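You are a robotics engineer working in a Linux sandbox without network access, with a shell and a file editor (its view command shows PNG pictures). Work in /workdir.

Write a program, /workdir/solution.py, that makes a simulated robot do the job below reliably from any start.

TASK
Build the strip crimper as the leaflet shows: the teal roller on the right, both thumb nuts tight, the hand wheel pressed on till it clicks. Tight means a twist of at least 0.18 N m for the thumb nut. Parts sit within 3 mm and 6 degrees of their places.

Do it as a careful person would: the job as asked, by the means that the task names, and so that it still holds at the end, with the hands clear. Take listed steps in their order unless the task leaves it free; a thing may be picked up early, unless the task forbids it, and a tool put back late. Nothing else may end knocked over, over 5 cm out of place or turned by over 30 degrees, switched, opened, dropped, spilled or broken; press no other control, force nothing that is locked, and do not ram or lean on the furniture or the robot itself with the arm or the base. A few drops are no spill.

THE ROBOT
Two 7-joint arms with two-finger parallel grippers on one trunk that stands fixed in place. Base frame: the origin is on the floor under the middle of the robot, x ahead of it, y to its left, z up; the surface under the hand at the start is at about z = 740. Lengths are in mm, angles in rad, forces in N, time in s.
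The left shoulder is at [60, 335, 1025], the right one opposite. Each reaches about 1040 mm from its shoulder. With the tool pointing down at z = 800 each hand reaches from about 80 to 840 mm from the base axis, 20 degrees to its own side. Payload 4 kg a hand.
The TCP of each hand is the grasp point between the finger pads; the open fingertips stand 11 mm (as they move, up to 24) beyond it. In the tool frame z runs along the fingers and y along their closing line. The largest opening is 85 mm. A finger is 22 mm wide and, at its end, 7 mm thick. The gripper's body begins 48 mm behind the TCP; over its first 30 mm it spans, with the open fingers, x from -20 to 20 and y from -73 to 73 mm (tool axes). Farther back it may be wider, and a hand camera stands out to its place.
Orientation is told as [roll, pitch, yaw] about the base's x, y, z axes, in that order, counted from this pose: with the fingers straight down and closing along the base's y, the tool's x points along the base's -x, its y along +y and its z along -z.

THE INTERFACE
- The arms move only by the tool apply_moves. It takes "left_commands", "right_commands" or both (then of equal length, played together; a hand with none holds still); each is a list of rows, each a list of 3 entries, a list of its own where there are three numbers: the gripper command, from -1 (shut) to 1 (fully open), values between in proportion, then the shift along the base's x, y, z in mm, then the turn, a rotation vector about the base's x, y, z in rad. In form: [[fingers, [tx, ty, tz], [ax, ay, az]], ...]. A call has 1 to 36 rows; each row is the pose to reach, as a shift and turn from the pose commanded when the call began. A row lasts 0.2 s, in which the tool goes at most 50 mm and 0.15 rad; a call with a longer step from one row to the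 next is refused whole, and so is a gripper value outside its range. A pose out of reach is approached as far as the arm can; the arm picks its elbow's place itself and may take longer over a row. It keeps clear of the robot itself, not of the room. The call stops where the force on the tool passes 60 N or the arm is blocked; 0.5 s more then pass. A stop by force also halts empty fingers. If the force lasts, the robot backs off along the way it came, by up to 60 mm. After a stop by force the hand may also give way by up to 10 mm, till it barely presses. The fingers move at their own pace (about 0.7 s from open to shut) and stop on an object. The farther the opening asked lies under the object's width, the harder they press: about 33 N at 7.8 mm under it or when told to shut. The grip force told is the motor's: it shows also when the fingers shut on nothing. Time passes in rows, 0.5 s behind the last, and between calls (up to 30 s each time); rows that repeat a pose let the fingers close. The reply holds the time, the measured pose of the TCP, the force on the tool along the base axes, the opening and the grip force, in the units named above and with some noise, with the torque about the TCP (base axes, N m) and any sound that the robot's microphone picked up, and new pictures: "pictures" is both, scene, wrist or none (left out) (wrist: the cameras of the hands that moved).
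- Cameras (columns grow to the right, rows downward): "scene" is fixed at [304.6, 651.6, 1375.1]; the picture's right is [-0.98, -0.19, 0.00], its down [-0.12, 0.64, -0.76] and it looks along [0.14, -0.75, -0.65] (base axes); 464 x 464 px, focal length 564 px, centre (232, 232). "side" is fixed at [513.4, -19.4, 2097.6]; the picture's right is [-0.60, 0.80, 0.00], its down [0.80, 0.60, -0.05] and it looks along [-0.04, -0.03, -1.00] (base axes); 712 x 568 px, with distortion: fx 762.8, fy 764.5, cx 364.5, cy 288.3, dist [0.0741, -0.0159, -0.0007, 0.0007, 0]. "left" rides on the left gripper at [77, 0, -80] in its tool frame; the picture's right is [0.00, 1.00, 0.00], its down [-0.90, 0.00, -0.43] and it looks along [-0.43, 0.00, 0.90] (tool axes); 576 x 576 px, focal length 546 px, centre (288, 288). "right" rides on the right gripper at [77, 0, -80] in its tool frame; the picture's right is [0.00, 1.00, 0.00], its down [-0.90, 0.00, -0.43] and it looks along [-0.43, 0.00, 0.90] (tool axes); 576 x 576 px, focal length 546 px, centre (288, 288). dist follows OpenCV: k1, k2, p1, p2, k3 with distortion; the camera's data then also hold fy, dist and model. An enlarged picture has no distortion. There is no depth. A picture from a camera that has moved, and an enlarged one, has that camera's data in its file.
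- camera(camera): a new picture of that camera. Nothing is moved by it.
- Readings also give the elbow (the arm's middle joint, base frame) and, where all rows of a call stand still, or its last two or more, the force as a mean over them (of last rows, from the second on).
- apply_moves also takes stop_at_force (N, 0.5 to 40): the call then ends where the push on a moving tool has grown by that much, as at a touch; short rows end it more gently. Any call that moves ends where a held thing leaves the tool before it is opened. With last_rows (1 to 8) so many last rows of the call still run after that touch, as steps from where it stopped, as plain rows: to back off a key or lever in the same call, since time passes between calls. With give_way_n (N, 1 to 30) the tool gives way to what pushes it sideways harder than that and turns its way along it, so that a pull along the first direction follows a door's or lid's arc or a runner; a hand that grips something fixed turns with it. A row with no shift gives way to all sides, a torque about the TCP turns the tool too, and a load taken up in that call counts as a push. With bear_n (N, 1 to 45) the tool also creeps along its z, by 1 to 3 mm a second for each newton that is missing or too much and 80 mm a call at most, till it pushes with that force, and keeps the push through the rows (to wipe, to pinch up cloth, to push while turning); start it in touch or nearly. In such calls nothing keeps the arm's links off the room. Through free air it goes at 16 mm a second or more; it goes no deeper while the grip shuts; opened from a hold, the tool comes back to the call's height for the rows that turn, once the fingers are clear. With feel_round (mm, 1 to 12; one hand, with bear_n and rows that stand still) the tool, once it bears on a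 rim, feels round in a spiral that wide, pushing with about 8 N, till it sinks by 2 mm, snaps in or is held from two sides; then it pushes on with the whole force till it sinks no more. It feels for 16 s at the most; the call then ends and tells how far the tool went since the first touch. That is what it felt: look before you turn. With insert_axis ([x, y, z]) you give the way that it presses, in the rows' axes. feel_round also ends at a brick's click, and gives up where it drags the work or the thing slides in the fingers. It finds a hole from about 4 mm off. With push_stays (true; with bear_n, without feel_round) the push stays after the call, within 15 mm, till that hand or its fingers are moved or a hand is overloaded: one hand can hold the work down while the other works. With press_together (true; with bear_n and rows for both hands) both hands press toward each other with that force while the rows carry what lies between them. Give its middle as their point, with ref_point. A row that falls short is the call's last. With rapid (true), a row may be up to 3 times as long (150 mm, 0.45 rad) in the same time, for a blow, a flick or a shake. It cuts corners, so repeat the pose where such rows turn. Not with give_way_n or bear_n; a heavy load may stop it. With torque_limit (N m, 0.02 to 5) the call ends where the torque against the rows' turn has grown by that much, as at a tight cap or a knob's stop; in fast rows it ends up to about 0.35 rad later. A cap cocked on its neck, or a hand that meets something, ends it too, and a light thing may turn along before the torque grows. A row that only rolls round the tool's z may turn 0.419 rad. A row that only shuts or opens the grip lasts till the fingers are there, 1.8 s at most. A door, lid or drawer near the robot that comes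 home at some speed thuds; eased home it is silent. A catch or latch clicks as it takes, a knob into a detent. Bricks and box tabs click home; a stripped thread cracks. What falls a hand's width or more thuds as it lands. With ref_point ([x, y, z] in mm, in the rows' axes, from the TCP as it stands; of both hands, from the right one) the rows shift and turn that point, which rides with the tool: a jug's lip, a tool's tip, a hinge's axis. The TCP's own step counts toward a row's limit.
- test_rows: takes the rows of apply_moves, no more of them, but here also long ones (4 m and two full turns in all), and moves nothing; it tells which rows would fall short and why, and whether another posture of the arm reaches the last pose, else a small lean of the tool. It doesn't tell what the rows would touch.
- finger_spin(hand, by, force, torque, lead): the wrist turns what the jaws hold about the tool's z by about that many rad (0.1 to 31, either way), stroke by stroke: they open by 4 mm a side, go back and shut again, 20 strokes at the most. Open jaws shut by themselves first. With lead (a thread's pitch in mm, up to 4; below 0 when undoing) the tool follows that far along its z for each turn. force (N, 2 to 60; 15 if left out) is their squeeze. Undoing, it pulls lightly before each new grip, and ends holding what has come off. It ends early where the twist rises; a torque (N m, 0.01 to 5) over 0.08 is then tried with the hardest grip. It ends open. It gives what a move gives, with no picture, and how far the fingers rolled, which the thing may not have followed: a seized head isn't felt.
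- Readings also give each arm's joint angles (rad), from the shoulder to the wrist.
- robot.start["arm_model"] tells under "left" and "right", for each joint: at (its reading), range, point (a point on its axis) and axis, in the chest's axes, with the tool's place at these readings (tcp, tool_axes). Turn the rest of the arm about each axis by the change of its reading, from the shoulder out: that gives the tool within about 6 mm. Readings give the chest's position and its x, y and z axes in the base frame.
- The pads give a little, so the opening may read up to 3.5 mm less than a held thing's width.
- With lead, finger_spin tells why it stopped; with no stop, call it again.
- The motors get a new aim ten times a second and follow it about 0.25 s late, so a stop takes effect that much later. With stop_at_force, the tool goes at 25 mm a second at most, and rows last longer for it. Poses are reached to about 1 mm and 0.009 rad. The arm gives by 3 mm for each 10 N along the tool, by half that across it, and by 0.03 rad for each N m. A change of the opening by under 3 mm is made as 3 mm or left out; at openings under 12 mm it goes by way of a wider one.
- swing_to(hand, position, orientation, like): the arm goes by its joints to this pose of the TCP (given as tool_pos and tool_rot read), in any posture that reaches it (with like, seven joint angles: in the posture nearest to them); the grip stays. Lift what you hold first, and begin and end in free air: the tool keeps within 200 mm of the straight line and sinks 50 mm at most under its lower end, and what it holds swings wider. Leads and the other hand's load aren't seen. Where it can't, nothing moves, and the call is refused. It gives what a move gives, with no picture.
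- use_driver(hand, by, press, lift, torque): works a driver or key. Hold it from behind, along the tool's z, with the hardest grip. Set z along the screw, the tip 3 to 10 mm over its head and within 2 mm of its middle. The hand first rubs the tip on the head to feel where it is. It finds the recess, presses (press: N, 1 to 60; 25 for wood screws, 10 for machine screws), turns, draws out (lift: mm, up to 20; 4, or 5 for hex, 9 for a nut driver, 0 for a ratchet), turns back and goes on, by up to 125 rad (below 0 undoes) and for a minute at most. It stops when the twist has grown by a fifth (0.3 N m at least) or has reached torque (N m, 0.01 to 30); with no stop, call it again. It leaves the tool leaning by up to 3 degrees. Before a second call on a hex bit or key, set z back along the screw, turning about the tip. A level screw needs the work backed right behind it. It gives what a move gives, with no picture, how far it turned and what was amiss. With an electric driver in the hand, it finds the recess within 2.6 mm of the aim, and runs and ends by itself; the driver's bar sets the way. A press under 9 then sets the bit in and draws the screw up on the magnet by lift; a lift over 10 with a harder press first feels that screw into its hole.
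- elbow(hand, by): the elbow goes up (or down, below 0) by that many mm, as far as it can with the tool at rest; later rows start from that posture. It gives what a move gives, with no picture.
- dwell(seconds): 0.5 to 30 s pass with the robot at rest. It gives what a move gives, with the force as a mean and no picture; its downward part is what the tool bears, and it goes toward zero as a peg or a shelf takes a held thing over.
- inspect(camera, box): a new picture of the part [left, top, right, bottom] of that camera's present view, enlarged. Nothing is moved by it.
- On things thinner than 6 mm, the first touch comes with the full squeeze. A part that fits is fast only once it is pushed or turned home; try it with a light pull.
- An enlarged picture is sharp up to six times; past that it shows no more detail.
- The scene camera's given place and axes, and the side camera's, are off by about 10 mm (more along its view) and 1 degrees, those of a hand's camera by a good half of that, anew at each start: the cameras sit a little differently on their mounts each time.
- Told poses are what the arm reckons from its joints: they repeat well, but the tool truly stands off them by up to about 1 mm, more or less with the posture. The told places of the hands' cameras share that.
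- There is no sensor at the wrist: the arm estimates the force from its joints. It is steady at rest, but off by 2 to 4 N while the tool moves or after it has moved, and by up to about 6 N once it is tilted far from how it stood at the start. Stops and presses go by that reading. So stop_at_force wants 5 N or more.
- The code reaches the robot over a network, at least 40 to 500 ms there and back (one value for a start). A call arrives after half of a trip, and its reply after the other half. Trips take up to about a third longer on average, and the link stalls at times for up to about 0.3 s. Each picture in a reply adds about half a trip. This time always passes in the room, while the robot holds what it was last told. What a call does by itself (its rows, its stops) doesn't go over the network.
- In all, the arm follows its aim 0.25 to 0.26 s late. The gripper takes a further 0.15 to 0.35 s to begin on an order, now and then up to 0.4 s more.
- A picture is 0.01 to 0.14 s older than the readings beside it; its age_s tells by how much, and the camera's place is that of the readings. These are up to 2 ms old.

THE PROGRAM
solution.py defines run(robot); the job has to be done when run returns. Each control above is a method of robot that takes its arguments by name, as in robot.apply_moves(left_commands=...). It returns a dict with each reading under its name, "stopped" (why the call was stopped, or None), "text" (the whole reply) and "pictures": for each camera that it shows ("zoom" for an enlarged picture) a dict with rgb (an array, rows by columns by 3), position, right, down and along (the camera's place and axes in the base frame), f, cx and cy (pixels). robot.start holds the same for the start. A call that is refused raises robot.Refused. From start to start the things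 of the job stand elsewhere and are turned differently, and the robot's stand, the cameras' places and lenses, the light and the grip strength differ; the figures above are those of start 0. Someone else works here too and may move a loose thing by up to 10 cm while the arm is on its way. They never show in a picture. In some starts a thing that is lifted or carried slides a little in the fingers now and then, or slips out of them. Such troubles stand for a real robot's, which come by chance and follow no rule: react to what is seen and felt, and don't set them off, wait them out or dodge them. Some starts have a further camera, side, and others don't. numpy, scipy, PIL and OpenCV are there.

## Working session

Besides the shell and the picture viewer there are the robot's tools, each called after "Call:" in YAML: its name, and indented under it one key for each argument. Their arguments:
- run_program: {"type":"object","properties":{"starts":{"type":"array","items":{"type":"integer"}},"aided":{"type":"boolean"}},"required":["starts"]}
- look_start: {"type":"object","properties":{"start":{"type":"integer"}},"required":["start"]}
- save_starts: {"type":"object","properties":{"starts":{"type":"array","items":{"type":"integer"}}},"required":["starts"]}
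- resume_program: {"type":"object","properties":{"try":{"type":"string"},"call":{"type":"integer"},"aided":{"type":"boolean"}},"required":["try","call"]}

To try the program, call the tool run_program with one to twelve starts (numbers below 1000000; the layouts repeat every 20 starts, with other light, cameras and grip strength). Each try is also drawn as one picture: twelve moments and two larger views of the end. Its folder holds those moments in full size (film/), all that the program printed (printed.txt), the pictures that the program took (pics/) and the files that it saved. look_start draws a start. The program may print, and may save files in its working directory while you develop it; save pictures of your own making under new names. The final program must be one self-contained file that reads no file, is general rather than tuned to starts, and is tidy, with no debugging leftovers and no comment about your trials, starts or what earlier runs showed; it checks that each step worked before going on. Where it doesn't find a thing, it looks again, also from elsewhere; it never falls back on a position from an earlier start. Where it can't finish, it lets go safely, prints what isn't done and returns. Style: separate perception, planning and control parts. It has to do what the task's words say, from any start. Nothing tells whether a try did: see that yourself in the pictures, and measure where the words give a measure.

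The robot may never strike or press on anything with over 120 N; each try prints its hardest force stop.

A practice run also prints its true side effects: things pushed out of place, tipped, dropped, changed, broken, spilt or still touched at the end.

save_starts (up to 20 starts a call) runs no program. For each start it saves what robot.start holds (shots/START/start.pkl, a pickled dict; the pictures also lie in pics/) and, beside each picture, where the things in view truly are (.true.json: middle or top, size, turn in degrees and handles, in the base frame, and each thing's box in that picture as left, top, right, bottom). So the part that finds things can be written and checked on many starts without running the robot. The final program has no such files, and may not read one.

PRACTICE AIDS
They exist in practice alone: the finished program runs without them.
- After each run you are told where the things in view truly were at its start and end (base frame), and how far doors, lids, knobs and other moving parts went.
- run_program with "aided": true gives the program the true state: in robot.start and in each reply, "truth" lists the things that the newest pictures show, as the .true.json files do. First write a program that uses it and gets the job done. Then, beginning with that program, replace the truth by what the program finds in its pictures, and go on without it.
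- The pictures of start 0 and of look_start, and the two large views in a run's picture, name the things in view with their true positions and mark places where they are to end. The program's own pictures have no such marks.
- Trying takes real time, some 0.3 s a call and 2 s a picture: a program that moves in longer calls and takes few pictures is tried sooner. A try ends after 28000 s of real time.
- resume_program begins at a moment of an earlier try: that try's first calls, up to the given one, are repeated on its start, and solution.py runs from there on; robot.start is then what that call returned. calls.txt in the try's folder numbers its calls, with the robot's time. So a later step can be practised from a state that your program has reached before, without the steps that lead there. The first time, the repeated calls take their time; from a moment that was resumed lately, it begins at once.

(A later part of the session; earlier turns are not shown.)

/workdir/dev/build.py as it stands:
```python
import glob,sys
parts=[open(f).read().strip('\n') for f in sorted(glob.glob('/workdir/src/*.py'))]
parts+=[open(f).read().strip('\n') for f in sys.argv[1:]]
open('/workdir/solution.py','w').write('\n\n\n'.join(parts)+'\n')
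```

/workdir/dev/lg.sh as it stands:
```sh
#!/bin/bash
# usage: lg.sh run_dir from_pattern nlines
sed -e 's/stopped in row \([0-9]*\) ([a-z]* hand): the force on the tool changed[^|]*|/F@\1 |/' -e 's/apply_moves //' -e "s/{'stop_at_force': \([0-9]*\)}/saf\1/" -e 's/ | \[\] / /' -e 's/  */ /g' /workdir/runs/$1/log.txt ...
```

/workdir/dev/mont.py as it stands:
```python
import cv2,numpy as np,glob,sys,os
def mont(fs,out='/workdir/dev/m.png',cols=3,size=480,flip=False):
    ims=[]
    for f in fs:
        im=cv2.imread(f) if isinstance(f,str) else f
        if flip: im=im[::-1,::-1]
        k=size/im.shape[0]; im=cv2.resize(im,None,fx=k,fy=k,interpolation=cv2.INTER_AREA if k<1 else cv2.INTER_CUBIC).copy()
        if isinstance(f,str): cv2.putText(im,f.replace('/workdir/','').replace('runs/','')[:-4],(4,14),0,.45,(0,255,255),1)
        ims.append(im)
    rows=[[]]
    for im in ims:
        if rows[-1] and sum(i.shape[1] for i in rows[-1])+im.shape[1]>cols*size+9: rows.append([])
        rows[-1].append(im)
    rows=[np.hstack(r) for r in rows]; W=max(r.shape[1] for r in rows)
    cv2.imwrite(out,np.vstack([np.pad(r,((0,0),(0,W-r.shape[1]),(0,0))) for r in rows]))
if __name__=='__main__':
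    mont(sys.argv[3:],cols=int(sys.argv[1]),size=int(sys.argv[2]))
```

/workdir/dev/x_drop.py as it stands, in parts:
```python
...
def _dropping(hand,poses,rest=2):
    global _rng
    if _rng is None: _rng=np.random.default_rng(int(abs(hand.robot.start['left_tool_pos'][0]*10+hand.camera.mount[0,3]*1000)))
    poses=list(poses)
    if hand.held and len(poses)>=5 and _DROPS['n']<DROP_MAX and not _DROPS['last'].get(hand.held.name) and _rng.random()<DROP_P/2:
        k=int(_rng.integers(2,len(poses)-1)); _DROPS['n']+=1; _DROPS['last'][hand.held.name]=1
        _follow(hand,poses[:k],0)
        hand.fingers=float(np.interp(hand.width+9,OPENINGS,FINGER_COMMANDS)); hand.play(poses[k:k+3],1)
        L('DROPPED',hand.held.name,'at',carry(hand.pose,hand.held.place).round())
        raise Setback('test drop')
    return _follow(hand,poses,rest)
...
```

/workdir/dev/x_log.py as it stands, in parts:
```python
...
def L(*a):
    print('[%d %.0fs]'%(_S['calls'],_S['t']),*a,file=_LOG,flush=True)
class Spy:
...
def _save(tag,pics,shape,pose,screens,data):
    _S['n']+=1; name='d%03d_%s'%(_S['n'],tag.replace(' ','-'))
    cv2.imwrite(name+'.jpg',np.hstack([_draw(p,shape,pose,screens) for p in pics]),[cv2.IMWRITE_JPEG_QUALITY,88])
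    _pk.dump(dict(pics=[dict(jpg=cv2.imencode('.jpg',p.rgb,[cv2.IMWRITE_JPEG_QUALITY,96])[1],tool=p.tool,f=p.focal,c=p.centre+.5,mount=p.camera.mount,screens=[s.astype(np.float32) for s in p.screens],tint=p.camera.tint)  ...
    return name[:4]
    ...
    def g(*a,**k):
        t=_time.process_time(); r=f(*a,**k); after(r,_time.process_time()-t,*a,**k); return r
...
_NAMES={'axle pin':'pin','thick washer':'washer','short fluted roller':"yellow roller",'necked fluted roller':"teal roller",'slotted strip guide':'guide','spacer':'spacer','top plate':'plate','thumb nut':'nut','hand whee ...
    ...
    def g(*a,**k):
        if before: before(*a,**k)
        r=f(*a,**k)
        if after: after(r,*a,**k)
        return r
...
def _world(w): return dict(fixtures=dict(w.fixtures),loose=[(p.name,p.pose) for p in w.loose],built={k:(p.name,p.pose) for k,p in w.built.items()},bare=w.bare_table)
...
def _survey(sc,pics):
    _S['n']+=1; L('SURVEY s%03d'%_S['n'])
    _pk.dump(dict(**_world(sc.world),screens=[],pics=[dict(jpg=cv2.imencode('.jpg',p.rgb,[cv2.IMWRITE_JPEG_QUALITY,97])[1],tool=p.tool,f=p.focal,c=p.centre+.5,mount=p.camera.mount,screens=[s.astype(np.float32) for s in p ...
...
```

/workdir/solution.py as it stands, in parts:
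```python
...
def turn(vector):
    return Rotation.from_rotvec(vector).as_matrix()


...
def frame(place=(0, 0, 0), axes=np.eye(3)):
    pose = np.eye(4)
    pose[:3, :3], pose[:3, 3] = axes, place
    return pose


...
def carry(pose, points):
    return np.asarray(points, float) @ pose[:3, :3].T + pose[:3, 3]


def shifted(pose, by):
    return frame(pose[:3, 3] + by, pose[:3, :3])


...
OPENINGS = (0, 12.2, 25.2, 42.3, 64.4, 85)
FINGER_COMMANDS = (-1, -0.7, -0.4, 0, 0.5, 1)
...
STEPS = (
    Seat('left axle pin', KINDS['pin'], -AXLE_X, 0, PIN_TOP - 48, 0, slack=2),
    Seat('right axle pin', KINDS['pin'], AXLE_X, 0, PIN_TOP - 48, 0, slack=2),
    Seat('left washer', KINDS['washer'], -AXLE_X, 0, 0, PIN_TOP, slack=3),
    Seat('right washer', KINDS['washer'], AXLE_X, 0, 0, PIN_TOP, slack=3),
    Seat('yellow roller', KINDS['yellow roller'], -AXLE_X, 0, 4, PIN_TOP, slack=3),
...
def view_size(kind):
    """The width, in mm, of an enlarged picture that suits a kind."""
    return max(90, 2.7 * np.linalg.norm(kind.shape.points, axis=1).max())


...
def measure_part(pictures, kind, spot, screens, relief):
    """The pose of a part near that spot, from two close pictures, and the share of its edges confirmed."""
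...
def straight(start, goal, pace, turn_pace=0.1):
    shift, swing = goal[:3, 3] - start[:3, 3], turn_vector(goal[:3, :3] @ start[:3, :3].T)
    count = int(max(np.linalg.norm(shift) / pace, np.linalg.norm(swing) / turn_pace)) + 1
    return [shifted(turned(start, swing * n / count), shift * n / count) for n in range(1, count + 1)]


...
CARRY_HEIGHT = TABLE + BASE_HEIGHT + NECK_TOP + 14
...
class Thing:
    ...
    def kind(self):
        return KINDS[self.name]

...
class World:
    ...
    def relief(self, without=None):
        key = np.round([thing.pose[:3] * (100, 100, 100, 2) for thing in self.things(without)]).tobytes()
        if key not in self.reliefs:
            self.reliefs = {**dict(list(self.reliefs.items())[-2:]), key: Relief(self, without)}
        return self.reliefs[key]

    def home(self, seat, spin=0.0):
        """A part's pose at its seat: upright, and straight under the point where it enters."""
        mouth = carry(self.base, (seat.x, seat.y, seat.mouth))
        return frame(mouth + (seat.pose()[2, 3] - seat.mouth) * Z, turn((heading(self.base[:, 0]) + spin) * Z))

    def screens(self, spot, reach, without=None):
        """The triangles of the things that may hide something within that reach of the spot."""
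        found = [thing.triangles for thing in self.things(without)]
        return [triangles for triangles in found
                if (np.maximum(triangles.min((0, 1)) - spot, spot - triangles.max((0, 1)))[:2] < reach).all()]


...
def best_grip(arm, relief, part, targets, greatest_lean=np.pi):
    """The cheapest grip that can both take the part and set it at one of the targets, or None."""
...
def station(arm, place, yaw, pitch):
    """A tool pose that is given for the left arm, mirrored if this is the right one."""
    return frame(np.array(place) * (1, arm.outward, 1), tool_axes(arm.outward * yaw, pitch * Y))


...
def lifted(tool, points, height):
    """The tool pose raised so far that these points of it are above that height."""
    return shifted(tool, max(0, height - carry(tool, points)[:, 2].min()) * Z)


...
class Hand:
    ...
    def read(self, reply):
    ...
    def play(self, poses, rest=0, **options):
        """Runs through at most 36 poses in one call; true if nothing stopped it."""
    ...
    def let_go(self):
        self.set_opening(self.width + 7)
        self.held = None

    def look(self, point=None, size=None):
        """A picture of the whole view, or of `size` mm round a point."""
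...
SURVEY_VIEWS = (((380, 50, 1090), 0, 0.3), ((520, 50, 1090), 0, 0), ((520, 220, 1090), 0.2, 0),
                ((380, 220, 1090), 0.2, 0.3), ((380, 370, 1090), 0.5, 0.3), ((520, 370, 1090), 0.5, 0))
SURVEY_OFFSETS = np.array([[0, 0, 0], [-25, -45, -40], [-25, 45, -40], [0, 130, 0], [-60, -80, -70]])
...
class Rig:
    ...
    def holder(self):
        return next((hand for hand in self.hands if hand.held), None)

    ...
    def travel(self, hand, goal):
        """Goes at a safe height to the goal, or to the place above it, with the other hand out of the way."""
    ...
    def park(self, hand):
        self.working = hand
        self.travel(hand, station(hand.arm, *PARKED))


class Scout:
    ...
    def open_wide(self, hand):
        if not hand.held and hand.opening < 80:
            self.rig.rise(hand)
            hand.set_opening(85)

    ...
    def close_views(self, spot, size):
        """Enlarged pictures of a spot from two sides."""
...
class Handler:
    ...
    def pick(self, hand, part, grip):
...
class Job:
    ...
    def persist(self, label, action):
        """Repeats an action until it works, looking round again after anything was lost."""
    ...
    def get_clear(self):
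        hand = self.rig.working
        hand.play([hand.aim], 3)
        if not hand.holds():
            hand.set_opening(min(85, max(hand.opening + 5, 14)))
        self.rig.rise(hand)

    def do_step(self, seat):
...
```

View /workdir/dev/m.png

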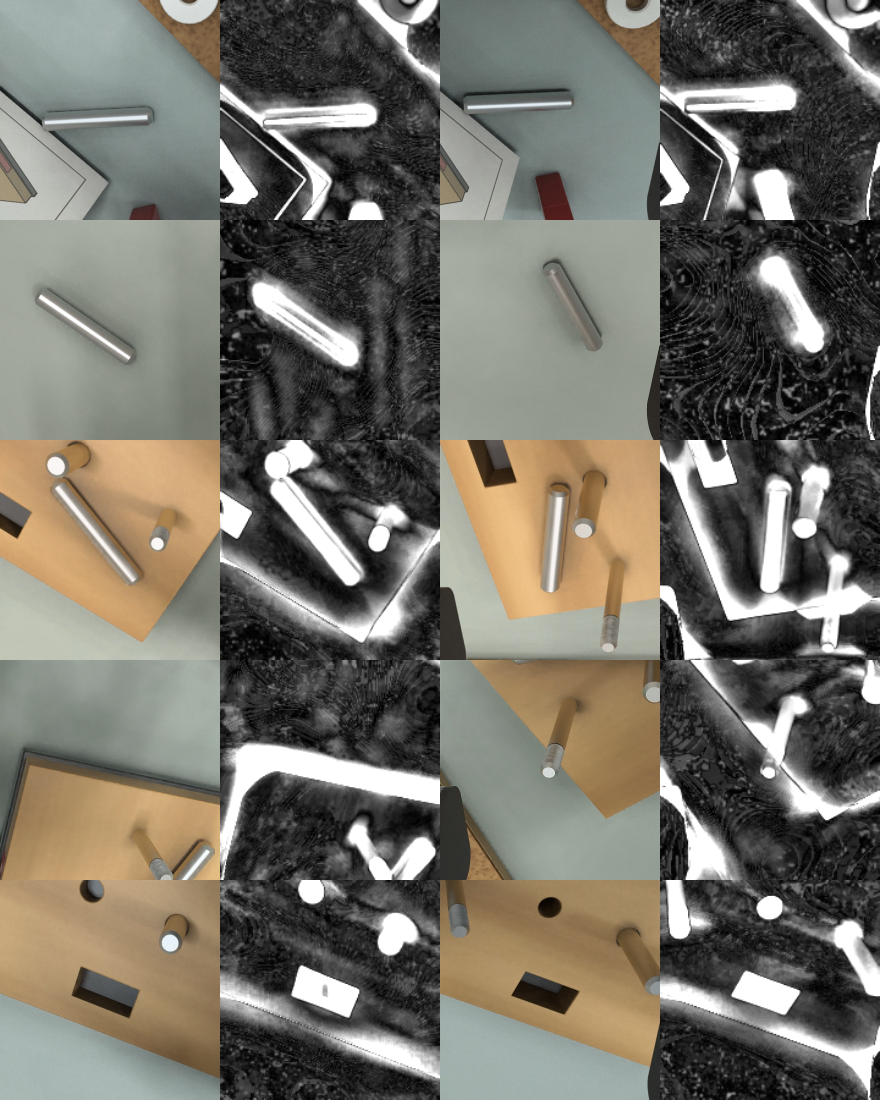

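```bash
cd /workdir; cat > dev/x_data.py <<'EOF'
# practice only: builds some steps, then drops every other part on its way and records views of it
def _truths(robot):
    r=robot.camera(camera='scene'); return list(r['truth'])
def _run(robot):
    job=Job(robot); w=job.world; rig=job.rig; sc=job.scout; hd=job.handler
    job.persist('cameras',sc.calibrate)
    rng=np.random.default_rng(int(abs(robot.start['left_tool_pos'][0]*10)))
    k=int(rng.choice([0,0,0,0,1,2,4,8,11])); L('K',k)
    job.persist('survey',sc.survey); job.stale=False
    for seat in STEPS[:k]: job.persist(seat.label,lambda: job.do_step(seat))
    done=[]; records=[]
    def record(kind,t):
        for rep in range(2 if kind.name=='pin' else 1):
            spot=np.array(t['centre'])+rng.normal(0,2.5,3)
            if rep: rig.park(rig.working)
            pics=sc.close_views(spot,view_size(kind))
            if not pics: L('no view',kind.name,t['centre']); return
            T=[u for u in _S['truth'] if _NAMES.get(u['name'])==kind.name]
            t=min(T,key=lambda u:np.linalg.norm(spot-u['centre'])) if T else t
            W=_world(w); W['loose']=W['loose']+[(p.name,p.pose) for p in done if p not in w.loose]
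            L(_save('data_'+kind.name,pics,kind.shape,frame(t['centre']),w.screens(spot,15),dict(kind=kind.name,start=spot,truth=t,world=W)),'DATA',kind.name,t['centre'],t.get('tilt'))
        share,pose=measure_part(pics,kind,spot,w.screens(spot,15),w.relief())
        if np.linalg.norm(pose[:3,3]-t['centre'])>4: pose=frame(t['centre'],turn(np.radians(t.get('tilt') or 0)*X))
        part=Thing(kind.name,pose); w.loose.append(part); done.append(part)
    for n,seat in enumerate(STEPS[k:]):
        try:
            todo=[p for p in w.loose if p.kind is seat.kind and p not in done]
            if not todo: continue
            part=todo[0]; relief=w.relief(part)
            plans=[(g.cost,i,g) for i,h in enumerate(rig.hands) for g in [best_grip(h.arm,relief,part,lambda h,w_:[(0,shifted(part.pose,60*Z))],seat.kind.lean)] if g]
            if not plans: continue
            _,i,grip=min(plans); hand=rig.hands[i]
            before=[t for t in _truths(robot) if _NAMES.get(t['name'])==seat.kind.name and np.linalg.norm(t['centre']-part.place)>6]
            hd.pick(hand,part,grip)
            goal=shifted(hand.aim,np.r_[(w.home(seat)-hand.aim)[:2,3],0]); goal=lifted(goal,hand.points,CARRY_HEIGHT)
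            way=straight(hand.aim,goal,25); m=int(np.clip(rng.uniform(0.15,1.25)*len(way),1,len(way)))
            hand.play(way[:max(m-1,1)],0); hand.fingers=float(np.interp(hand.width+9,OPENINGS,FINGER_COMMANDS)); hand.play((way+[way[-1]]*3)[m-1:m+1],2)
            at=carry(hand.pose,hand.held.place); hand.held=None; L('DROPPED',seat.kind.name,at.round())
            rig.park(hand); robot.dwell(seconds=4)
            T=[t for t in _truths(robot) if _NAMES.get(t['name'])==seat.kind.name and all(np.linalg.norm(np.subtract(t['centre'],b['centre']))>3 for b in before)]
            if not T: L('VANISHED',seat.kind.name); continue
            record(seat.kind,min(T,key=lambda t:np.linalg.norm(at-t['centre'])))
        except Setback as e:
            L('SETBACK',e); job.get_clear()
            if rig.holder: rig.holder.let_go()
        if n==5 or seat is STEPS[-1]:
            pics=[]
            for hand in rig.hands:
                sc.open_wide(hand)
                for place,yaw,pitch in SURVEY_VIEWS:
                    rig.travel(hand,station(hand.arm,place+SURVEY_OFFSETS[1],yaw,pitch)); pics.append(hand.look())
            rig.park(rig.working); _survey(sc,pics); _pk.dump(dict(truth=_truths(robot),done=[(p.name,p.pose) for p in done]),open('t%03d.pkl'%_S['n'],'wb'))
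EOF
python dev/build.py dev/x_log.py dev/x_data.py; python -c "
import ast;ast.parse(open('solution.py').read())"
```

```text
(no output)
```

Call:
run_program:
  starts: [21,22,24,27,29,30,31,36]
  aided: true

```text
start 21: the program ran to its end; ended at 938 s after 563 calls; force stops 0; side effects: none; picture: runs/022_start21/film.png
truly, at the start (base frame, mm): crimper base middle [385.0, 16.0, 775.0], turned -122.0 degrees; axle pin middle [470.0, 340.0, 772.0], turned -90.0 degrees; thick washer middle [470.0, 246.0, 758.0], turned -90.0 degrees; spacer middle [604.0, -264.0, 753.0], turned -10.0 degrees; slotted strip guide middle [330.0, 330.0, 767.0], turned -90.0 degrees; axle pin middle [470.0, 295.0, 772.0], turned -90.0 degrees; thick washer middle [470.0, 208.0, 758.0], turned -90.0 degrees; spacer middle [395.0, -215.0, 761.0], turned -90.0 degrees; slotted strip guide middle [242.0, -28.0, 759.0], turned 170.0 degrees; short fluted roller middle [584.0, 362.0, 751.0], turned 58.0 degrees; necked fluted roller middle [412.0, 212.0, 771.0], turned -47.0 degrees; top plate middle [465.0, -230.0, 762.0], turned -90.0 degrees; thumb nut middle [242.0, -87.0, 746.0], turned 129.0 degrees; thumb nut middle [233.0, -159.0, 746.0], turned 172.0 degrees; hand wheel middle [355.0, -288.0, 759.0], turned -90.0 degrees; board of rollers middle [400.0, 280.0, 751.0], turned -90.0 degrees
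truly, at the end (base frame, mm):

start 22: the program ran to its end; ended at 3408 s after 1751 calls; force stops 0; side effects: none; picture: runs/022_start22/film.png
truly, at the start (base frame, mm): crimper base middle [435.0, -127.0, 775.0], turned -69.0 degrees; axle pin middle [508.0, 184.0, 772.0], turned -96.0 degrees; thick washer middle [498.0, 90.0, 758.0], turned -96.0 degrees; spacer middle [378.0, -508.0, 753.0], turned -100.0 degrees; slotted strip guide middle [368.0, 189.0, 767.0], turned -96.0 degrees; axle pin middle [504.0, 139.0, 772.0], turned -96.0 degrees; thick washer middle [494.0, 53.0, 758.0], turned -96.0 degrees; spacer middle [445.0, -365.0, 761.0], turned -90.0 degrees; slotted strip guide middle [601.0, 89.0, 759.0], turned -84.0 degrees; short fluted roller middle [454.0, 210.0, 759.0], turned -157.0 degrees; necked fluted roller middle [385.0, 58.0, 771.0], turned 177.0 degrees; top plate middle [515.0, -380.0, 762.0], turned -90.0 degrees; thumb nut middle [273.0, -220.0, 746.0], turned 144.0 degrees; thumb nut middle [380.0, -374.0, 754.0], turned -90.0 degrees; hand wheel middle [308.0, -376.0, 751.0], turned -179.0 degrees; board of frame parts middle [450.0, -380.0, 750.0], turned -90.0 degrees
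truly, at the end (base frame, mm): crimper base middle [435.0, -126.0, 775.0], turned -69.0 degrees; axle pin middle [429.0, -110.0, 773.0], turned -125.0 degrees; thick washer middle [441.0, -143.0, 766.0], turned -61.0 degrees; spacer middle [450.0, -451.0, 761.0], turned -130.0 degrees; slotted strip guide middle [469.0, -114.0, 768.0], turned -69.0 degrees; axle pin middle [442.0, -143.0, 773.0], turned -120.0 degrees; thick washer middle [429.0, -110.0, 766.0], turned -59.0 degrees; spacer middle [431.0, -77.0, 779.0], turned 51.0 degrees; slotted strip guide middle [401.0, -140.0, 768.0], turned 112.0 degrees; short fluted roller middle [429.0, -109.0, 779.0], turned 176.0 degrees; necked fluted roller middle [442.0, -143.0, 791.0], turned 146.0 degrees; top plate middle [515.0, -380.0, 762.0], turned -90.0 degrees; thumb nut middle [273.0, -220.0, 746.0], turned 144.0 degrees; thumb nut middle [380.0, -374.0, 754.0], turned -90.0 degrees; hand wheel middle [308.0, -376.0, 751.0], turned -179.0 degrees; board of frame parts middle [450.0, -380.0, 750.0], turned -90.0 degrees
Traceback (most recent call last):
  File "solution.py", line 2245, in run
    if not globals().get('RESUME'): return _run(Spy(robot))
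                                           ~~~~^^^^^^^^^^^^
  File "solution.py", line 2271, in _run
    for seat in STEPS[:k]: job.persist(seat.label,lambda: job.do_step(seat))
                           ~~~~~~~~~~~^^^^^^^^^^^^^^^^^^^^^^^^^^^^^^^^^^^^^^
  File "solution.py", line 2115, in persist
    raise Setback(f'giving up on the {label}')
<run_path>.Setback: giving up on the left spacer

start 24: the program ran to its end; ended at 970 s after 597 calls; force stops 0; side effects: none; picture: runs/022_start24/film.png
truly, at the start (base frame, mm): crimper base middle [477.0, 15.0, 775.0], turned -96.0 degrees; axle pin middle [518.0, 353.0, 772.0], turned -77.0 degrees; thick washer middle [538.0, 261.0, 758.0], turned -77.0 degrees; spacer middle [617.0, -237.0, 753.0], turned -112.0 degrees; slotted strip guide middle [383.0, 313.0, 767.0], turned -77.0 degrees; axle pin middle [527.0, 309.0, 772.0], turned -77.0 degrees; thick washer middle [546.0, 224.0, 758.0], turned -77.0 degrees; spacer middle [445.0, -215.0, 761.0], turned -90.0 degrees; slotted strip guide middle [401.0, 364.0, 767.0], turned 23.0 degrees; short fluted roller middle [571.0, 354.0, 756.0], turned 52.0 degrees; necked fluted roller middle [499.0, 214.0, 771.0], turned -73.0 degrees; top plate middle [515.0, -230.0, 762.0], turned -90.0 degrees; thumb nut middle [333.0, -195.0, 751.0], turned 172.0 degrees; thumb nut middle [293.0, -210.0, 746.0], turned -80.0 degrees; hand wheel middle [405.0, -288.0, 759.0], turned -90.0 degrees; board of frame parts middle [450.0, -230.0, 750.0], turned -90.0 degrees
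truly, at the end (base frame, mm): crimper base middle [477.0, 15.0, 775.0], turned -96.0 degrees; axle pin middle [440.0, 73.0, 768.0], turned 98.0 degrees; thick washer middle [493.0, 161.0, 742.0], turned -82.0 degrees; spacer middle [616.0, -175.0, 748.0], turned -55.0 degrees; slotted strip guide middle [434.0, 191.0, 760.0], turned -81.0 degrees; axle pin middle [599.0, -19.0, 744.0], turned 170.0 degrees; thick washer middle [558.0, 108.0, 742.0], turned 8.0 degrees; spacer middle [458.0, -102.0, 748.0], turned 0.0 degrees; slotted strip guide middle [438.0, 50.0, 783.0], turned 24.0 degrees; short fluted roller middle [497.0, 155.0, 755.0], turned 39.0 degrees; necked fluted roller middle [493.0, 161.0, 789.0], turned -73.0 degrees; top plate middle [498.0, -121.0, 765.0], turned -90.0 degrees; thumb nut middle [486.0, 18.0, 770.0], turned -142.0 degrees; thumb nut middle [326.0, -193.0, 746.0], turned -47.0 degrees; hand wheel middle [468.0, -17.0, 780.0], turned -88.0 degrees; board of rollers middle [462.0, 279.0, 751.0], turned -77.0 degrees

start 27: the program ran to its end; ended at 841 s after 528 calls; force stops 0; side effects: none; picture: runs/022_start27/film.png
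truly, at the start (base frame, mm): crimper base middle [568.0, -17.0, 775.0], turned -65.0 degrees; axle pin middle [620.0, 290.0, 772.0], turned -90.0 degrees; thick washer middle [620.0, 196.0, 758.0], turned -90.0 degrees; spacer middle [398.0, 99.0, 753.0], turned 34.0 degrees; slotted strip guide middle [480.0, 280.0, 767.0], turned -90.0 degrees; axle pin middle [620.0, 245.0, 772.0], turned -90.0 degrees; thick washer middle [620.0, 158.0, 758.0], turned -90.0 degrees; spacer middle [545.0, -265.0, 761.0], turned -90.0 degrees; slotted strip guide middle [406.0, 148.0, 759.0], turned -168.0 degrees; short fluted roller middle [673.0, 221.0, 756.0], turned -51.0 degrees; necked fluted roller middle [559.0, 193.0, 771.0], turned -143.0 degrees; top plate middle [615.0, -280.0, 762.0], turned -90.0 degrees; thumb nut middle [392.0, -239.0, 746.0], turned -159.0 degrees; thumb nut middle [432.0, -321.0, 750.0], turned 0.0 degrees; hand wheel middle [505.0, -338.0, 759.0], turned -90.0 degrees; board of rollers middle [550.0, 230.0, 751.0], turned -90.0 degrees
truly, at the end (base frame, mm): crimper base middle [568.0, -17.0, 775.0], turned -65.0 degrees; axle pin middle [519.0, 109.0, 744.0], turned 143.0 degrees; thick washer middle [573.0, -35.0, 766.0], turned -99.0 degrees; spacer middle [447.0, 52.0, 753.0], turned 39.0 degrees; slotted strip guide middle [575.0, 122.0, 757.0], turned -90.0 degrees; axle pin middle [585.0, 34.0, 788.0], turned -115.0 degrees; thick washer middle [562.0, 9.0, 766.0], turned -87.0 degrees; spacer middle [730.0, -28.0, 748.0], turned 177.0 degrees; slotted strip guide middle [501.0, 19.0, 783.0], turned -166.0 degrees; short fluted roller middle [762.0, 265.0, 751.0], turned -78.0 degrees; necked fluted roller middle [552.0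, 90.0, 763.0], turned -150.0 degrees; top plate middle [599.0, -199.0, 756.0], turned -89.0 degrees; thumb nut middle [392.0, -239.0, 746.0], turned -159.0 degrees; thumb nut middle [432.0, -321.0, 750.0], turned 0.0 degrees; hand wheel middle [542.0, -30.0, 779.0], turned -35.0 degrees; board of frame parts middle [550.0, -280.0, 750.0], turned -90.0 degrees

start 29: the program ran to its end; ended at 1089 s after 609 calls; force stops 0; side effects: none; picture: runs/022_start29/film.png
truly, at the start (base frame, mm): crimper base middle [557.0, -1.0, 775.0], turned -115.0 degrees; axle pin middle [597.0, 290.0, 772.0], turned -89.0 degrees; thick washer middle [600.0, 196.0, 758.0], turned -89.0 degrees; spacer middle [658.0, -368.0, 761.0], turned 145.0 degrees; slotted strip guide middle [458.0, 276.0, 767.0], turned -89.0 degrees; axle pin middle [598.0, 245.0, 772.0], turned -89.0 degrees; thick washer middle [601.0, 158.0, 758.0], turned -89.0 degrees; spacer middle [545.0, -265.0, 761.0], turned -90.0 degrees; slotted strip guide middle [743.0, 365.0, 759.0], turned 110.0 degrees; short fluted roller middle [582.0, 337.0, 757.0], turned 99.0 degrees; necked fluted roller middle [527.0, 180.0, 771.0], turned -89.0 degrees; top plate middle [615.0, -280.0, 762.0], turned -90.0 degrees; thumb nut middle [387.0, -166.0, 746.0], turned -118.0 degrees; thumb nut middle [480.0, -274.0, 754.0], turned -90.0 degrees; hand wheel middle [394.0, -306.0, 751.0], turned -101.0 degrees; board of rollers middle [529.0, 228.0, 751.0], turned -89.0 degrees
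truly, at the end (base frame, mm): crimper base middle [557.0, -1.0, 775.0], turned -115.0 degrees; axle pin middle [586.0, 186.0, 752.0], turned -5.0 degrees; thick washer middle [617.0, 184.0, 750.0], turned -82.0 degrees; spacer middle [595.0, 34.0, 772.0], turned 21.0 degrees; slotted strip guide middle [571.0, 59.0, 776.0], turned -45.0 degrees; axle pin middle [593.0, 215.0, 772.0], turned -117.0 degrees; thick washer middle [527.0, 97.0, 742.0], turned -139.0 degrees; spacer middle [482.0, -154.0, 748.0], turned 41.0 degrees; slotted strip guide middle [675.0, 198.0, 746.0], turned 81.0 degrees; short fluted roller middle [567.0, 5.0, 775.0], turned 94.0 degrees; necked fluted roller middle [488.0, 136.0, 764.0], turned -161.0 degrees; top plate middle [592.0, -99.0, 742.0], turned -113.0 degrees; thumb nut middle [534.0, 44.0, 770.0], turned -132.0 degrees; thumb nut middle [491.0, -231.0, 754.0], turned -110.0 degrees; hand wheel middle [447.0, -109.0, 751.0], turned -76.0 degrees; board of frame parts middle [550.0, -280.0, 750.0], turned -90.0 degrees

start 30: the program ran to its end; ended at 1153 s after 601 calls; force stops 0; side effects: none; picture: runs/022_start30/film.png
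truly, at the start (base frame, mm): crimper base middle [510.0, -100.0, 775.0], turned -94.0 degrees; axle pin middle [554.0, 225.0, 772.0], turned -89.0 degrees; thick washer middle [556.0, 131.0, 758.0], turned -89.0 degrees; spacer middle [345.0, -170.0, 753.0], turned 132.0 degrees; slotted strip guide middle [414.0, 212.0, 767.0], turned -89.0 degrees; axle pin middle [555.0, 180.0, 772.0], turned -89.0 degrees; thick washer middle [556.0, 93.0, 758.0], turned -89.0 degrees; spacer middle [498.0, -312.0, 761.0], turned -93.0 degrees; slotted strip guide middle [342.0, 288.0, 759.0], turned 28.0 degrees; short fluted roller middle [739.0, 224.0, 751.0], turned -6.0 degrees; necked fluted roller middle [508.0, 102.0, 771.0], turned -13.0 degrees; top plate middle [568.0, -330.0, 762.0], turned -93.0 degrees; thumb nut middle [390.0, -252.0, 751.0], turned -158.0 degrees; thumb nut middle [339.0, -367.0, 746.0], turned -25.0 degrees; hand wheel middle [455.0, -383.0, 759.0], turned -93.0 degrees; board of frame parts middle [503.0, -327.0, 750.0], turned -93.0 degrees
truly, at the end (base frame, mm): crimper base middle [510.0, -100.0, 775.0], turned -94.0 degrees; axle pin middle [545.0, 162.0, 786.0], turned -111.0 degrees; thick washer middle [520.0, -59.0, 766.0], turned 125.0 degrees; spacer middle [465.0, -69.0, 772.0], turned 121.0 degrees; slotted strip guide middle [572.0, 45.0, 746.0], turned -95.0 degrees; axle pin middle [488.0, 41.0, 744.0], turned 155.0 degrees; thick washer middle [533.0, 35.0, 742.0], turned -82.0 degrees; spacer middle [505.0, -177.0, 777.0], turned -104.0 degrees; slotted strip guide middle [342.0, 288.0, 759.0], turned 29.0 degrees; short fluted roller middle [812.0, 199.0, 751.0], turned -8.0 degrees; necked fluted roller middle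 [531.0, 3.0, 763.0], turned -18.0 degrees; top plate middle [541.0, -224.0, 765.0], turned -94.0 degrees; thumb nut middle [501.0, -93.0, 770.0], turned -168.0 degrees; thumb nut middle [339.0, -367.0, 746.0], turned -25.0 degrees; hand wheel middle [496.0, -134.0, 775.0], turned -145.0 degrees; board of frame parts middle [503.0, -327.0, 750.0], turned -93.0 degrees

start 31: the program ran to its end; ended at 1091 s after 561 calls; force stops 0; side effects: none; picture: runs/022_start31/film.png
truly, at the start (base frame, mm): crimper base middle [485.0, 33.0, 775.0], turned -100.0 degrees; axle pin middle [570.0, 340.0, 772.0], turned -90.0 degrees; thick washer middle [570.0, 246.0, 758.0], turned -90.0 degrees; spacer middle [377.0, -300.0, 748.0], turned 90.0 degrees; slotted strip guide middle [430.0, 330.0, 767.0], turned -90.0 degrees; axle pin middle [570.0, 295.0, 772.0], turned -90.0 degrees; thick washer middle [570.0, 208.0, 758.0], turned -90.0 degrees; spacer middle [495.0, -215.0, 761.0], turned -90.0 degrees; slotted strip guide middle [636.0, 255.0, 759.0], turned -124.0 degrees; short fluted roller middle [571.0, 432.0, 751.0], turned 146.0 degrees; necked fluted roller middle [517.0, 220.0, 771.0], turned 101.0 degrees; top plate middle [565.0, -230.0, 762.0], turned -90.0 degrees; thumb nut middle [357.0, -77.0, 746.0], turned 162.0 degrees; thumb nut middle [353.0, -172.0, 746.0], turned 77.0 degrees; hand wheel middle [455.0, -288.0, 759.0], turned -90.0 degrees; board of frame parts middle [500.0, -230.0, 750.0], turned -90.0 degrees
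truly, at the end (base frame, mm): crimper base middle [485.0, 33.0, 775.0], turned -100.0 degrees; axle pin middle [482.0, 89.0, 768.0], turned 61.0 degrees; thick washer middle [491.0, 50.0, 766.0], turned -83.0 degrees; spacer middle [377.0, -300.0, 748.0], turned 90.0 degrees; slotted strip guide middle [465.0, 79.0, 780.0], turned -124.0 degrees; axle pin middle [515.0, 136.0, 744.0], turned 167.0 degrees; thick washer middle [534.0, 141.0, 742.0], turned 46.0 degrees; spacer middle [453.0, 49.0, 772.0], turned -85.0 degrees; slotted strip guide middle [655.0, 137.0, 746.0], turned -45.0 degrees; short fluted roller middle [634.0, 481.0, 751.0], turned 145.0 degrees; necked fluted roller middle [513.0, 194.0, 771.0], turned 101.0 degrees; top plate middle [503.0, 25.0, 771.0], turned -100.0 degrees; thumb nut middle [462.0, -52.0, 752.0], turned 13.0 degrees; thumb nut middle [355.0, -103.0, 746.0], turned -6.0 degrees; hand wheel middle [473.0, 6.0, 779.0], turned -128.0 degrees; board of rollers middle [500.0, 280.0, 751.0], turned -90.0 degrees

start 36: the program ran to its end; ended at 1467 s after 1022 calls; force stops 0; side effects: none; picture: runs/022_start36/film.png
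truly, at the start (base frame, mm): crimper base middle [435.0, -27.0, 775.0], turned -113.0 degrees; axle pin middle [503.0, 284.0, 772.0], turned -86.0 degrees; thick washer middle [509.0, 190.0, 758.0], turned -86.0 degrees; spacer middle [297.0, -256.0, 753.0], turned 79.0 degrees; slotted strip guide middle [364.0, 265.0, 767.0], turned -86.0 degrees; axle pin middle [506.0, 239.0, 772.0], turned -86.0 degrees; thick washer middle [512.0, 152.0, 758.0], turned -86.0 degrees; spacer middle [445.0, -265.0, 761.0], turned -90.0 degrees; slotted strip guide middle [338.0, 376.0, 759.0], turned 31.0 degrees; short fluted roller middle [420.0, 281.0, 759.0], turned 91.0 degrees; necked fluted roller middle [423.0, 158.0, 771.0], turned -163.0 degrees; top plate middle [515.0, -280.0, 762.0], turned -90.0 degrees; thumb nut middle [380.0, -218.0, 754.0], turned -90.0 degrees; thumb nut middle [303.0, -204.0, 746.0], turned 127.0 degrees; hand wheel middle [405.0, -338.0, 759.0], turned -90.0 degrees; board of frame parts middle [450.0, -280.0, 750.0], turned -90.0 degrees
truly, at the end (base frame, mm): crimper base middle [435.0, -27.0, 775.0], turned -113.0 degrees; axle pin middle [503.0, 284.0, 772.0], turned -86.0 degrees; thick washer middle [509.0, 190.0, 758.0], turned -86.0 degrees; spacer middle [297.0, -256.0, 753.0], turned 79.0 degrees; slotted strip guide middle [364.0, 265.0, 767.0], turned -86.0 degrees; axle pin middle [506.0, 239.0, 772.0], turned -86.0 degrees; thick washer middle [512.0, 152.0, 758.0], turned -86.0 degrees; spacer middle [445.0, -265.0, 761.0], turned -90.0 degrees; slotted strip guide middle [338.0, 376.0, 759.0], turned 31.0 degrees; short fluted roller middle [420.0, 281.0, 759.0], turned 91.0 degrees; necked fluted roller middle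 [423.0, 158.0, 771.0], turned -163.0 degrees; top plate middle [515.0, -280.0, 762.0], turned -90.0 degrees; thumb nut middle [380.0, -218.0, 754.0], turned -90.0 degrees; thumb nut middle [303.0, -204.0, 746.0], turned 127.0 degrees; hand wheel middle [405.0, -338.0, 759.0], turned -90.0 degrees; board of rollers middle [437.0, 220.0, 751.0], turned -86.0 degrees
Traceback (most recent call last):
  File "solution.py", line 2245, in run
    if not globals().get('RESUME'): return _run(Spy(robot))
                                           ~~~~^^^^^^^^^^^^
  File "solution.py", line 2271, in _run
    for seat in STEPS[:k]: job.persist(seat.label,lambda: job.do_step(seat))
                           ~~~~~~~~~~~^^^^^^^^^^^^^^^^^^^^^^^^^^^^^^^^^^^^^^
  File "solution.py", line 2115, in persist
    raise Setback(f'giving up on the {label}')
<run_path>.Setback: giving up on the left axle pin
```

```bash
cd /workdir; for s in 21 22 36; do echo "== $s"; grep "PRINT\|SETBACK\|^.* K \|VANISH\|no view\|refined\|mount 0" runs/022_start$s/log.txt | cut -c1-190 | head -22; done; tail -5 runs/022_start21/log.txt | cut -c1-200; grep -h "SETBACK\|VANISH\|no view" runs/022_start{24,27,29,30,31}/log.txt | cut -c1-150; cat runs/022_*/log.txt | grep -c DATA
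```

```text
== 21
[9 17s] mount 0.83 59.1 [-2.3 -3.2 -7.3  0.2  0.1 -0.2]
[14 24s] mount 0.81 45.1 [-2.4 -3.1 -7.2  0.2  0.1 -0.1]
[19 32s] mount 0.77 67.2 [-2.2 -3.2 -7.5  0.2  0.1 -0.2]
[26 44s] mount 0.78 59.1 [-8.1 -4.8  0.7  0.2  0.1  0.5]
[31 52s] mount 0.78 45.1 [-8.1 -4.7  0.7  0.2  0.1  0.5]
[36 60s] mount 0.78 67.2 [-8.  -4.8  0.6  0.2  0.1  0.5]
[42 72s] K 0
[88 141s] refined True mount [-2.3 -3.1 -7.3  0.2  0.1 -0.2] told [-0.1  0.  -0.  -0.  -0.  -0. ]
[99 159s] refined True mount [-7.9 -4.5  0.9  0.3 -0.   0.5] told [ 4.4 -0.   2.1 -0.  -0.  -0.1]
[521 864s] VANISHED nut
[541 899s] VANISHED nut
[563 937s] VANISHED wheel
== 22
[9 18s] mount 0.81 59.2 [11.   8.2 -4.6  0.3  0.2 -0.3]
[14 27s] mount 0.76 45.2 [11.   8.  -4.4  0.3  0.1 -0.3]
[19 36s] mount 0.85 68.3 [10.8  8.3 -4.5  0.3  0.2 -0.2]
[34 67s] mount 0.86 59.2 [  4.3   2.5 -10.3  -0.1   0.1   0.6]
[39 75s] mount 0.73 45.2 [  4.4   2.5 -10.1  -0.1   0.1   0.5]
[44 84s] mount 0.85 67.3 [  4.3   2.6 -10.5  -0.1   0.2   0.6]
[46 87s] K 11
[87 153s] refined True mount [10.8  8.2 -4.5  0.3  0.2 -0.2] told [-0.2  0.2 -0.2  0.   0.   0.1]
[106 190s] refined True mount [  4.1   2.6 -10.5  -0.1   0.3   0.6] told [-0.1 -0.1  0.   0.  -0.   0.1]
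[406 764s] PRINT left spacer: the base is no longer where it was
[479 881s] PRINT left spacer: the left spacer is not on its seat
[598 1117s] PRINT left spacer: the spacer is no longer where it was
[760 1446s] PRINT left spacer: the spacer is no longer where it was
[870 1672s] PRINT left spacer: the spacer is no longer where it was
[920 1755s] PRINT left spacer: the spacer is no longer where it was
[1105 2134s] PRINT left spacer: no good grip on the spacer was found
[1248 2436s] PRINT left spacer: no good grip on the spacer was found
[1370 2668s] PRINT left spacer: the spacer is no longer where it was
[1421 2752s] PRINT left spacer: the spacer is no longer where it was
[1608 3111s] PRINT left spacer: no good grip on the spacer was found
[1751 3407s] PRINT left spacer: no good grip on the spacer was found
[1751 3407s] PRINT Traceback (most recent call last):
== 36
[5 8s] mount 0.87 59.1 [ 5.8 -2.6 -7.6 -0.3  0.1  0.2]
[10 15s] mount 0.84 45.3 [ 5.8 -2.7 -7.6 -0.3  0.1  0.3]
[15 23s] mount 0.89 68.4 [ 6.3 -2.4 -7.8 -0.3 -0.1  0.3]
[30 50s] mount 0.68 59.1 [ 1.1 -1.3 -0.7 -0.2  0.1 -0.3]
[35 58s] mount 0.64 45.3 [ 1.3 -1.2 -1.  -0.2  0.2 -0.1]
[40 65s] mount 0.67 67.2 [ 2.  -0.3 -1.9 -0.   0.1  0. ]
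[42 68s] K 4
[85 129s] refined True mount [ 6.2 -2.7 -7.9 -0.4  0.   0.2] told [-0.2 -0.   0.   0.  -0.   0.1]
[105 163s] refined True mount [ 0.1 -1.5 -1.6 -0.2  0.7 -0.3] told [-0.1 -0.   0.1 -0.  -0.   0.1]
[271 407s] PRINT left axle pin: no pin was found
[330 491s] PRINT left axle pin: no pin was found
[388 568s] PRINT left axle pin: no pin was found
[456 666s] PRINT left axle pin: no pin was found
[520 754s] PRINT left axle pin: the pin cannot be gripped where it lies
[596 859s] PRINT left axle pin: no pin was found
[654 936s] PRINT left axle pin: the pin cannot be gripped where it lies
[729 1047s] PRINT left axle pin: the fingers missed the pin
[808 1159s] PRINT left axle pin: no pin was found
[874 1250s] PRINT left axle pin: the pin cannot be gripped where it lies
[958 1375s] PRINT left axle pin: no pin was found
[1022 1467s] PRINT left axle pin: no pin was found
[1022 1467s] PRINT Traceback (most recent call last):
[550 913s] d083 confirm wheel 0.40 [ 0.1  0.  -0.   0.  -0.   0. ] ERR [ 0.2 -0.2  0.5] truetilt 0
[552 918s] take True 38.9 39.4
[554 921s] d084 held wheel 0.77 [ 0.3  0.  22.9] d [ 0.4  0.   0.6  0.   0.  -0.1] ERR [-0.4  0.1 81. ] truetilt 0 
[556 925s] DROPPED wheel [372. -47. 840.]
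[563 937s] VANISHED wheel
[436 711s] SETBACK the robot refused a call: row 1 steps farther than a row can; nothing moved
[530 869s] SETBACK the left arm was stopped: stopped in row 8 (left hand): the held thing left the tool; the commanded pose is now the measured one
[286 466s] SETBACK the yellow roller is no longer where it was
[271 478s] SETBACK the washer is no longer where it was
[318 621s] SETBACK the yellow roller is no longer where it was
[428 828s] SETBACK the left arm was stopped: stopped in row 9 (left hand): the held thing left the tool; the commanded pose is now the measured one
[299 583s] SETBACK the yellow roller is no longer where it was
[313 613s] SETBACK the robot refused a call: row 1 steps farther than a row can; nothing moved
81
```

```bash
cd /workdir; bash dev/lg.sh 022_start36 "K 4" 60 170 | grep -v "elbow\|flat"; python dev/mont.py 2 300 $(ls runs/022_start36/d0*_part_pin.jpg | head -4)
```

```text
[42 68s] K 4
[75 105s] SURVEY s001
[75 105s] fixtures [('leaflet', [625.0, -27.0], -90), ('roller board', [448.0, -281.0], 90), ('frame board', [439.0, 221.0], 93), ('base', [433.0, -29.0], -113)]
[85 129s] refined True mount [ 6.2 -2.7 -7.9 -0.4 0. 0.2] told [-0.2 -0. 0. 0. -0. 0.1]
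[85 129s] SURVEY s002
[85 129s] fixtures [('leaflet', [625.0, -27.0], -90), ('roller board', [448.0, -280.0], 90), ('frame board', [439.0, 221.0], 94), ('base', [433.0, -28.0], -113)]
[105 163s] refined True mount [ 0.1 -1.5 -1.6 -0.2 0.7 -0.3] told [-0.1 -0. 0.1 -0. -0. 0.1]
[105 163s] SURVEY s003
[105 163s] fixtures [('leaflet', [624.0, -27.0], -90), ('roller board', [448.0, -280.0], 90), ('frame board', [435.0, 221.0], 93), ('base', [433.0, -27.0], -113)]
[105 163s] sightings teal roller [[422, 159]]
[109 169s] d004 part teal roller 0.59 [420.8 157.7 770.7] tilt 0.6 ERR [-2.2 -0.3 -0.3] truetilt 0
[109 169s] sightings plate [[518, -283], [516, -242]]
[114 180s] d005 part plate 0.91 [ 513.2 -280.2 763.1] tilt 0.3 ERR [-1.8 -0.2 1.1] truetilt 0
[114 180s] sightings guide [[336, 378], [363, 267]]
[120 189s] d006 part guide 0.68 [335.4 376. 758.7] tilt 0.5 ERR [-2.6 0. -0.3] truetilt 0
[124 193s] d007 part guide 0.59 [362.3 265.1 767.2] tilt 0.3 ERR [-1.7 0.1 0.2] truetilt 0
[124 193s] sightings wheel [[405, -340]]
[132 206s] d008 part wheel 0.85 [ 403.3 -338.2 759.6] tilt 0.5 ERR [-1.7 -0.2 0.6] truetilt 0
[132 206s] sightings yellow roller [[419, 281], [378, -220], [301, -203]]
[139 217s] d009 part yellow roller 0.75 [417.8 281. 758.7] tilt 0.2 ERR [-2.2 -0. -0.3] truetilt 0
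[139 217s] sightings nut [[300, -204], [378, -220]]
[146 228s] d010 part nut 0.77 [ 301.4 -203.9 747.5] tilt 0.6 ERR [-1.6 0.1 1.5] truetilt 0
[150 232s] d011 part nut 0.78 [ 378.2 -218.4 754.7] tilt 0.2 ERR [-1.8 -0.4 0.7] truetilt 0
[150 232s] sightings washer [[511, 192], [513, 155]]
[156 242s] d012 part washer 0.58 [506.8 190. 757. ] tilt 1.1 ERR [-2.2 0. -1. ] truetilt 0
[160 247s] d013 part washer 0.69 [509.3 152.3 757. ] tilt 0.7 ERR [-2.7 0.3 -1. ] truetilt 0
[160 247s] sightings spacer [[295, -257], [444, -267], [401, -14], [381, -6], [398, -101], [466, -42], [497, -24]]
[166 257s] d014 part spacer 0.76 [ 294.9 -256.2 754. ] tilt 0.0 ERR [-2.1 -0.2 1. ] truetilt 0
[170 261s] d015 part spacer 0.80 [ 443.4 -265.2 762. ] tilt 0.3 ERR [-1.6 -0.2 1. ] truetilt 0
[170 261s] sightings pin [[465, -42], [399, -15], [749, 183], [405, 50], [371, -91], [1015, 389], [538, 272]]
[175 268s] d016 part pin 0.00 [ 377.9 -340.4 772.1] tilt 0.0 ERR [-128.1 -579.4 0.1] truetilt 0
[179 273s] d017 part pin 0.00 [ 377.9 -295.4 772.1] tilt 0.0 ERR [-128.1 -534.4 0.1] truetilt 0
[183 280s] d018 part pin 0.31 [463.5 -53. 761.9] tilt 77.4 ERR [ -42.5 -292. -10.1] truetilt 0
[187 285s] d019 part pin 0.35 [393.4 -23.7 762.7] tilt 89.7 ERR [-112.6 -262.7 -9.3] truetilt 0
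[195 299s] d020 part pin 0.00 [404.7 50. 763. ] tilt 0.0 ERR [-101.3 -189. -9. ] truetilt 0
[200 309s] d021 part pin 0.00 [370.7 -90.7 763. ] tilt 0.0 ERR [-135.3 -329.7 -9. ] truetilt 0
[200 309s] ===== left axle pin rss 323
[228 341s] SURVEY s022
[228 341s] fixtures [('leaflet', [623.0, -28.0], -90), ('roller board', [448.0, -280.0], 90), ('frame board', [435.0, 221.0], 93), ('base', [433.0, -27.0], -113)]
[228 341s] sightings pin [[465, -41], [400, -13], [488, -632], [343, -634], [568, -638], [660, 185], [404, 48]]
[235 353s] d023 part pin 0.22 [ 481.3 -629.2 757.7] tilt 61.4 ERR [ -24.7 -868.2 -14.3] truetilt 0
[242 362s] d024 part pin 0.20 [ 363.7 -621.7 769.9] tilt 73.0 ERR [-142.3 -860.7 -2.1] truetilt 0
[250 374s] d025 part pin 0.28 [ 579.2 -625.1 767.9] tilt 90.3 ERR [ 73.2 -864.1 -4.1] truetilt 0
[263 397s] d026 part pin 0.00 [659.7 185.4 763. ] tilt 0.0 ERR [153.7 -53.6 -9. ] truetilt 0
[267 402s] d027 part pin 0.00 [537. 278. 763.] tilt 0.0 ERR [34. -6. -9.] truetilt 0
[271 407s] d028 part pin 0.20 [454.4 24.1 789.9] tilt 3.1 ERR [ -51.6 -214.9 17.9] truetilt 0
[271 407s] PRINT left axle pin: no pin was found
```

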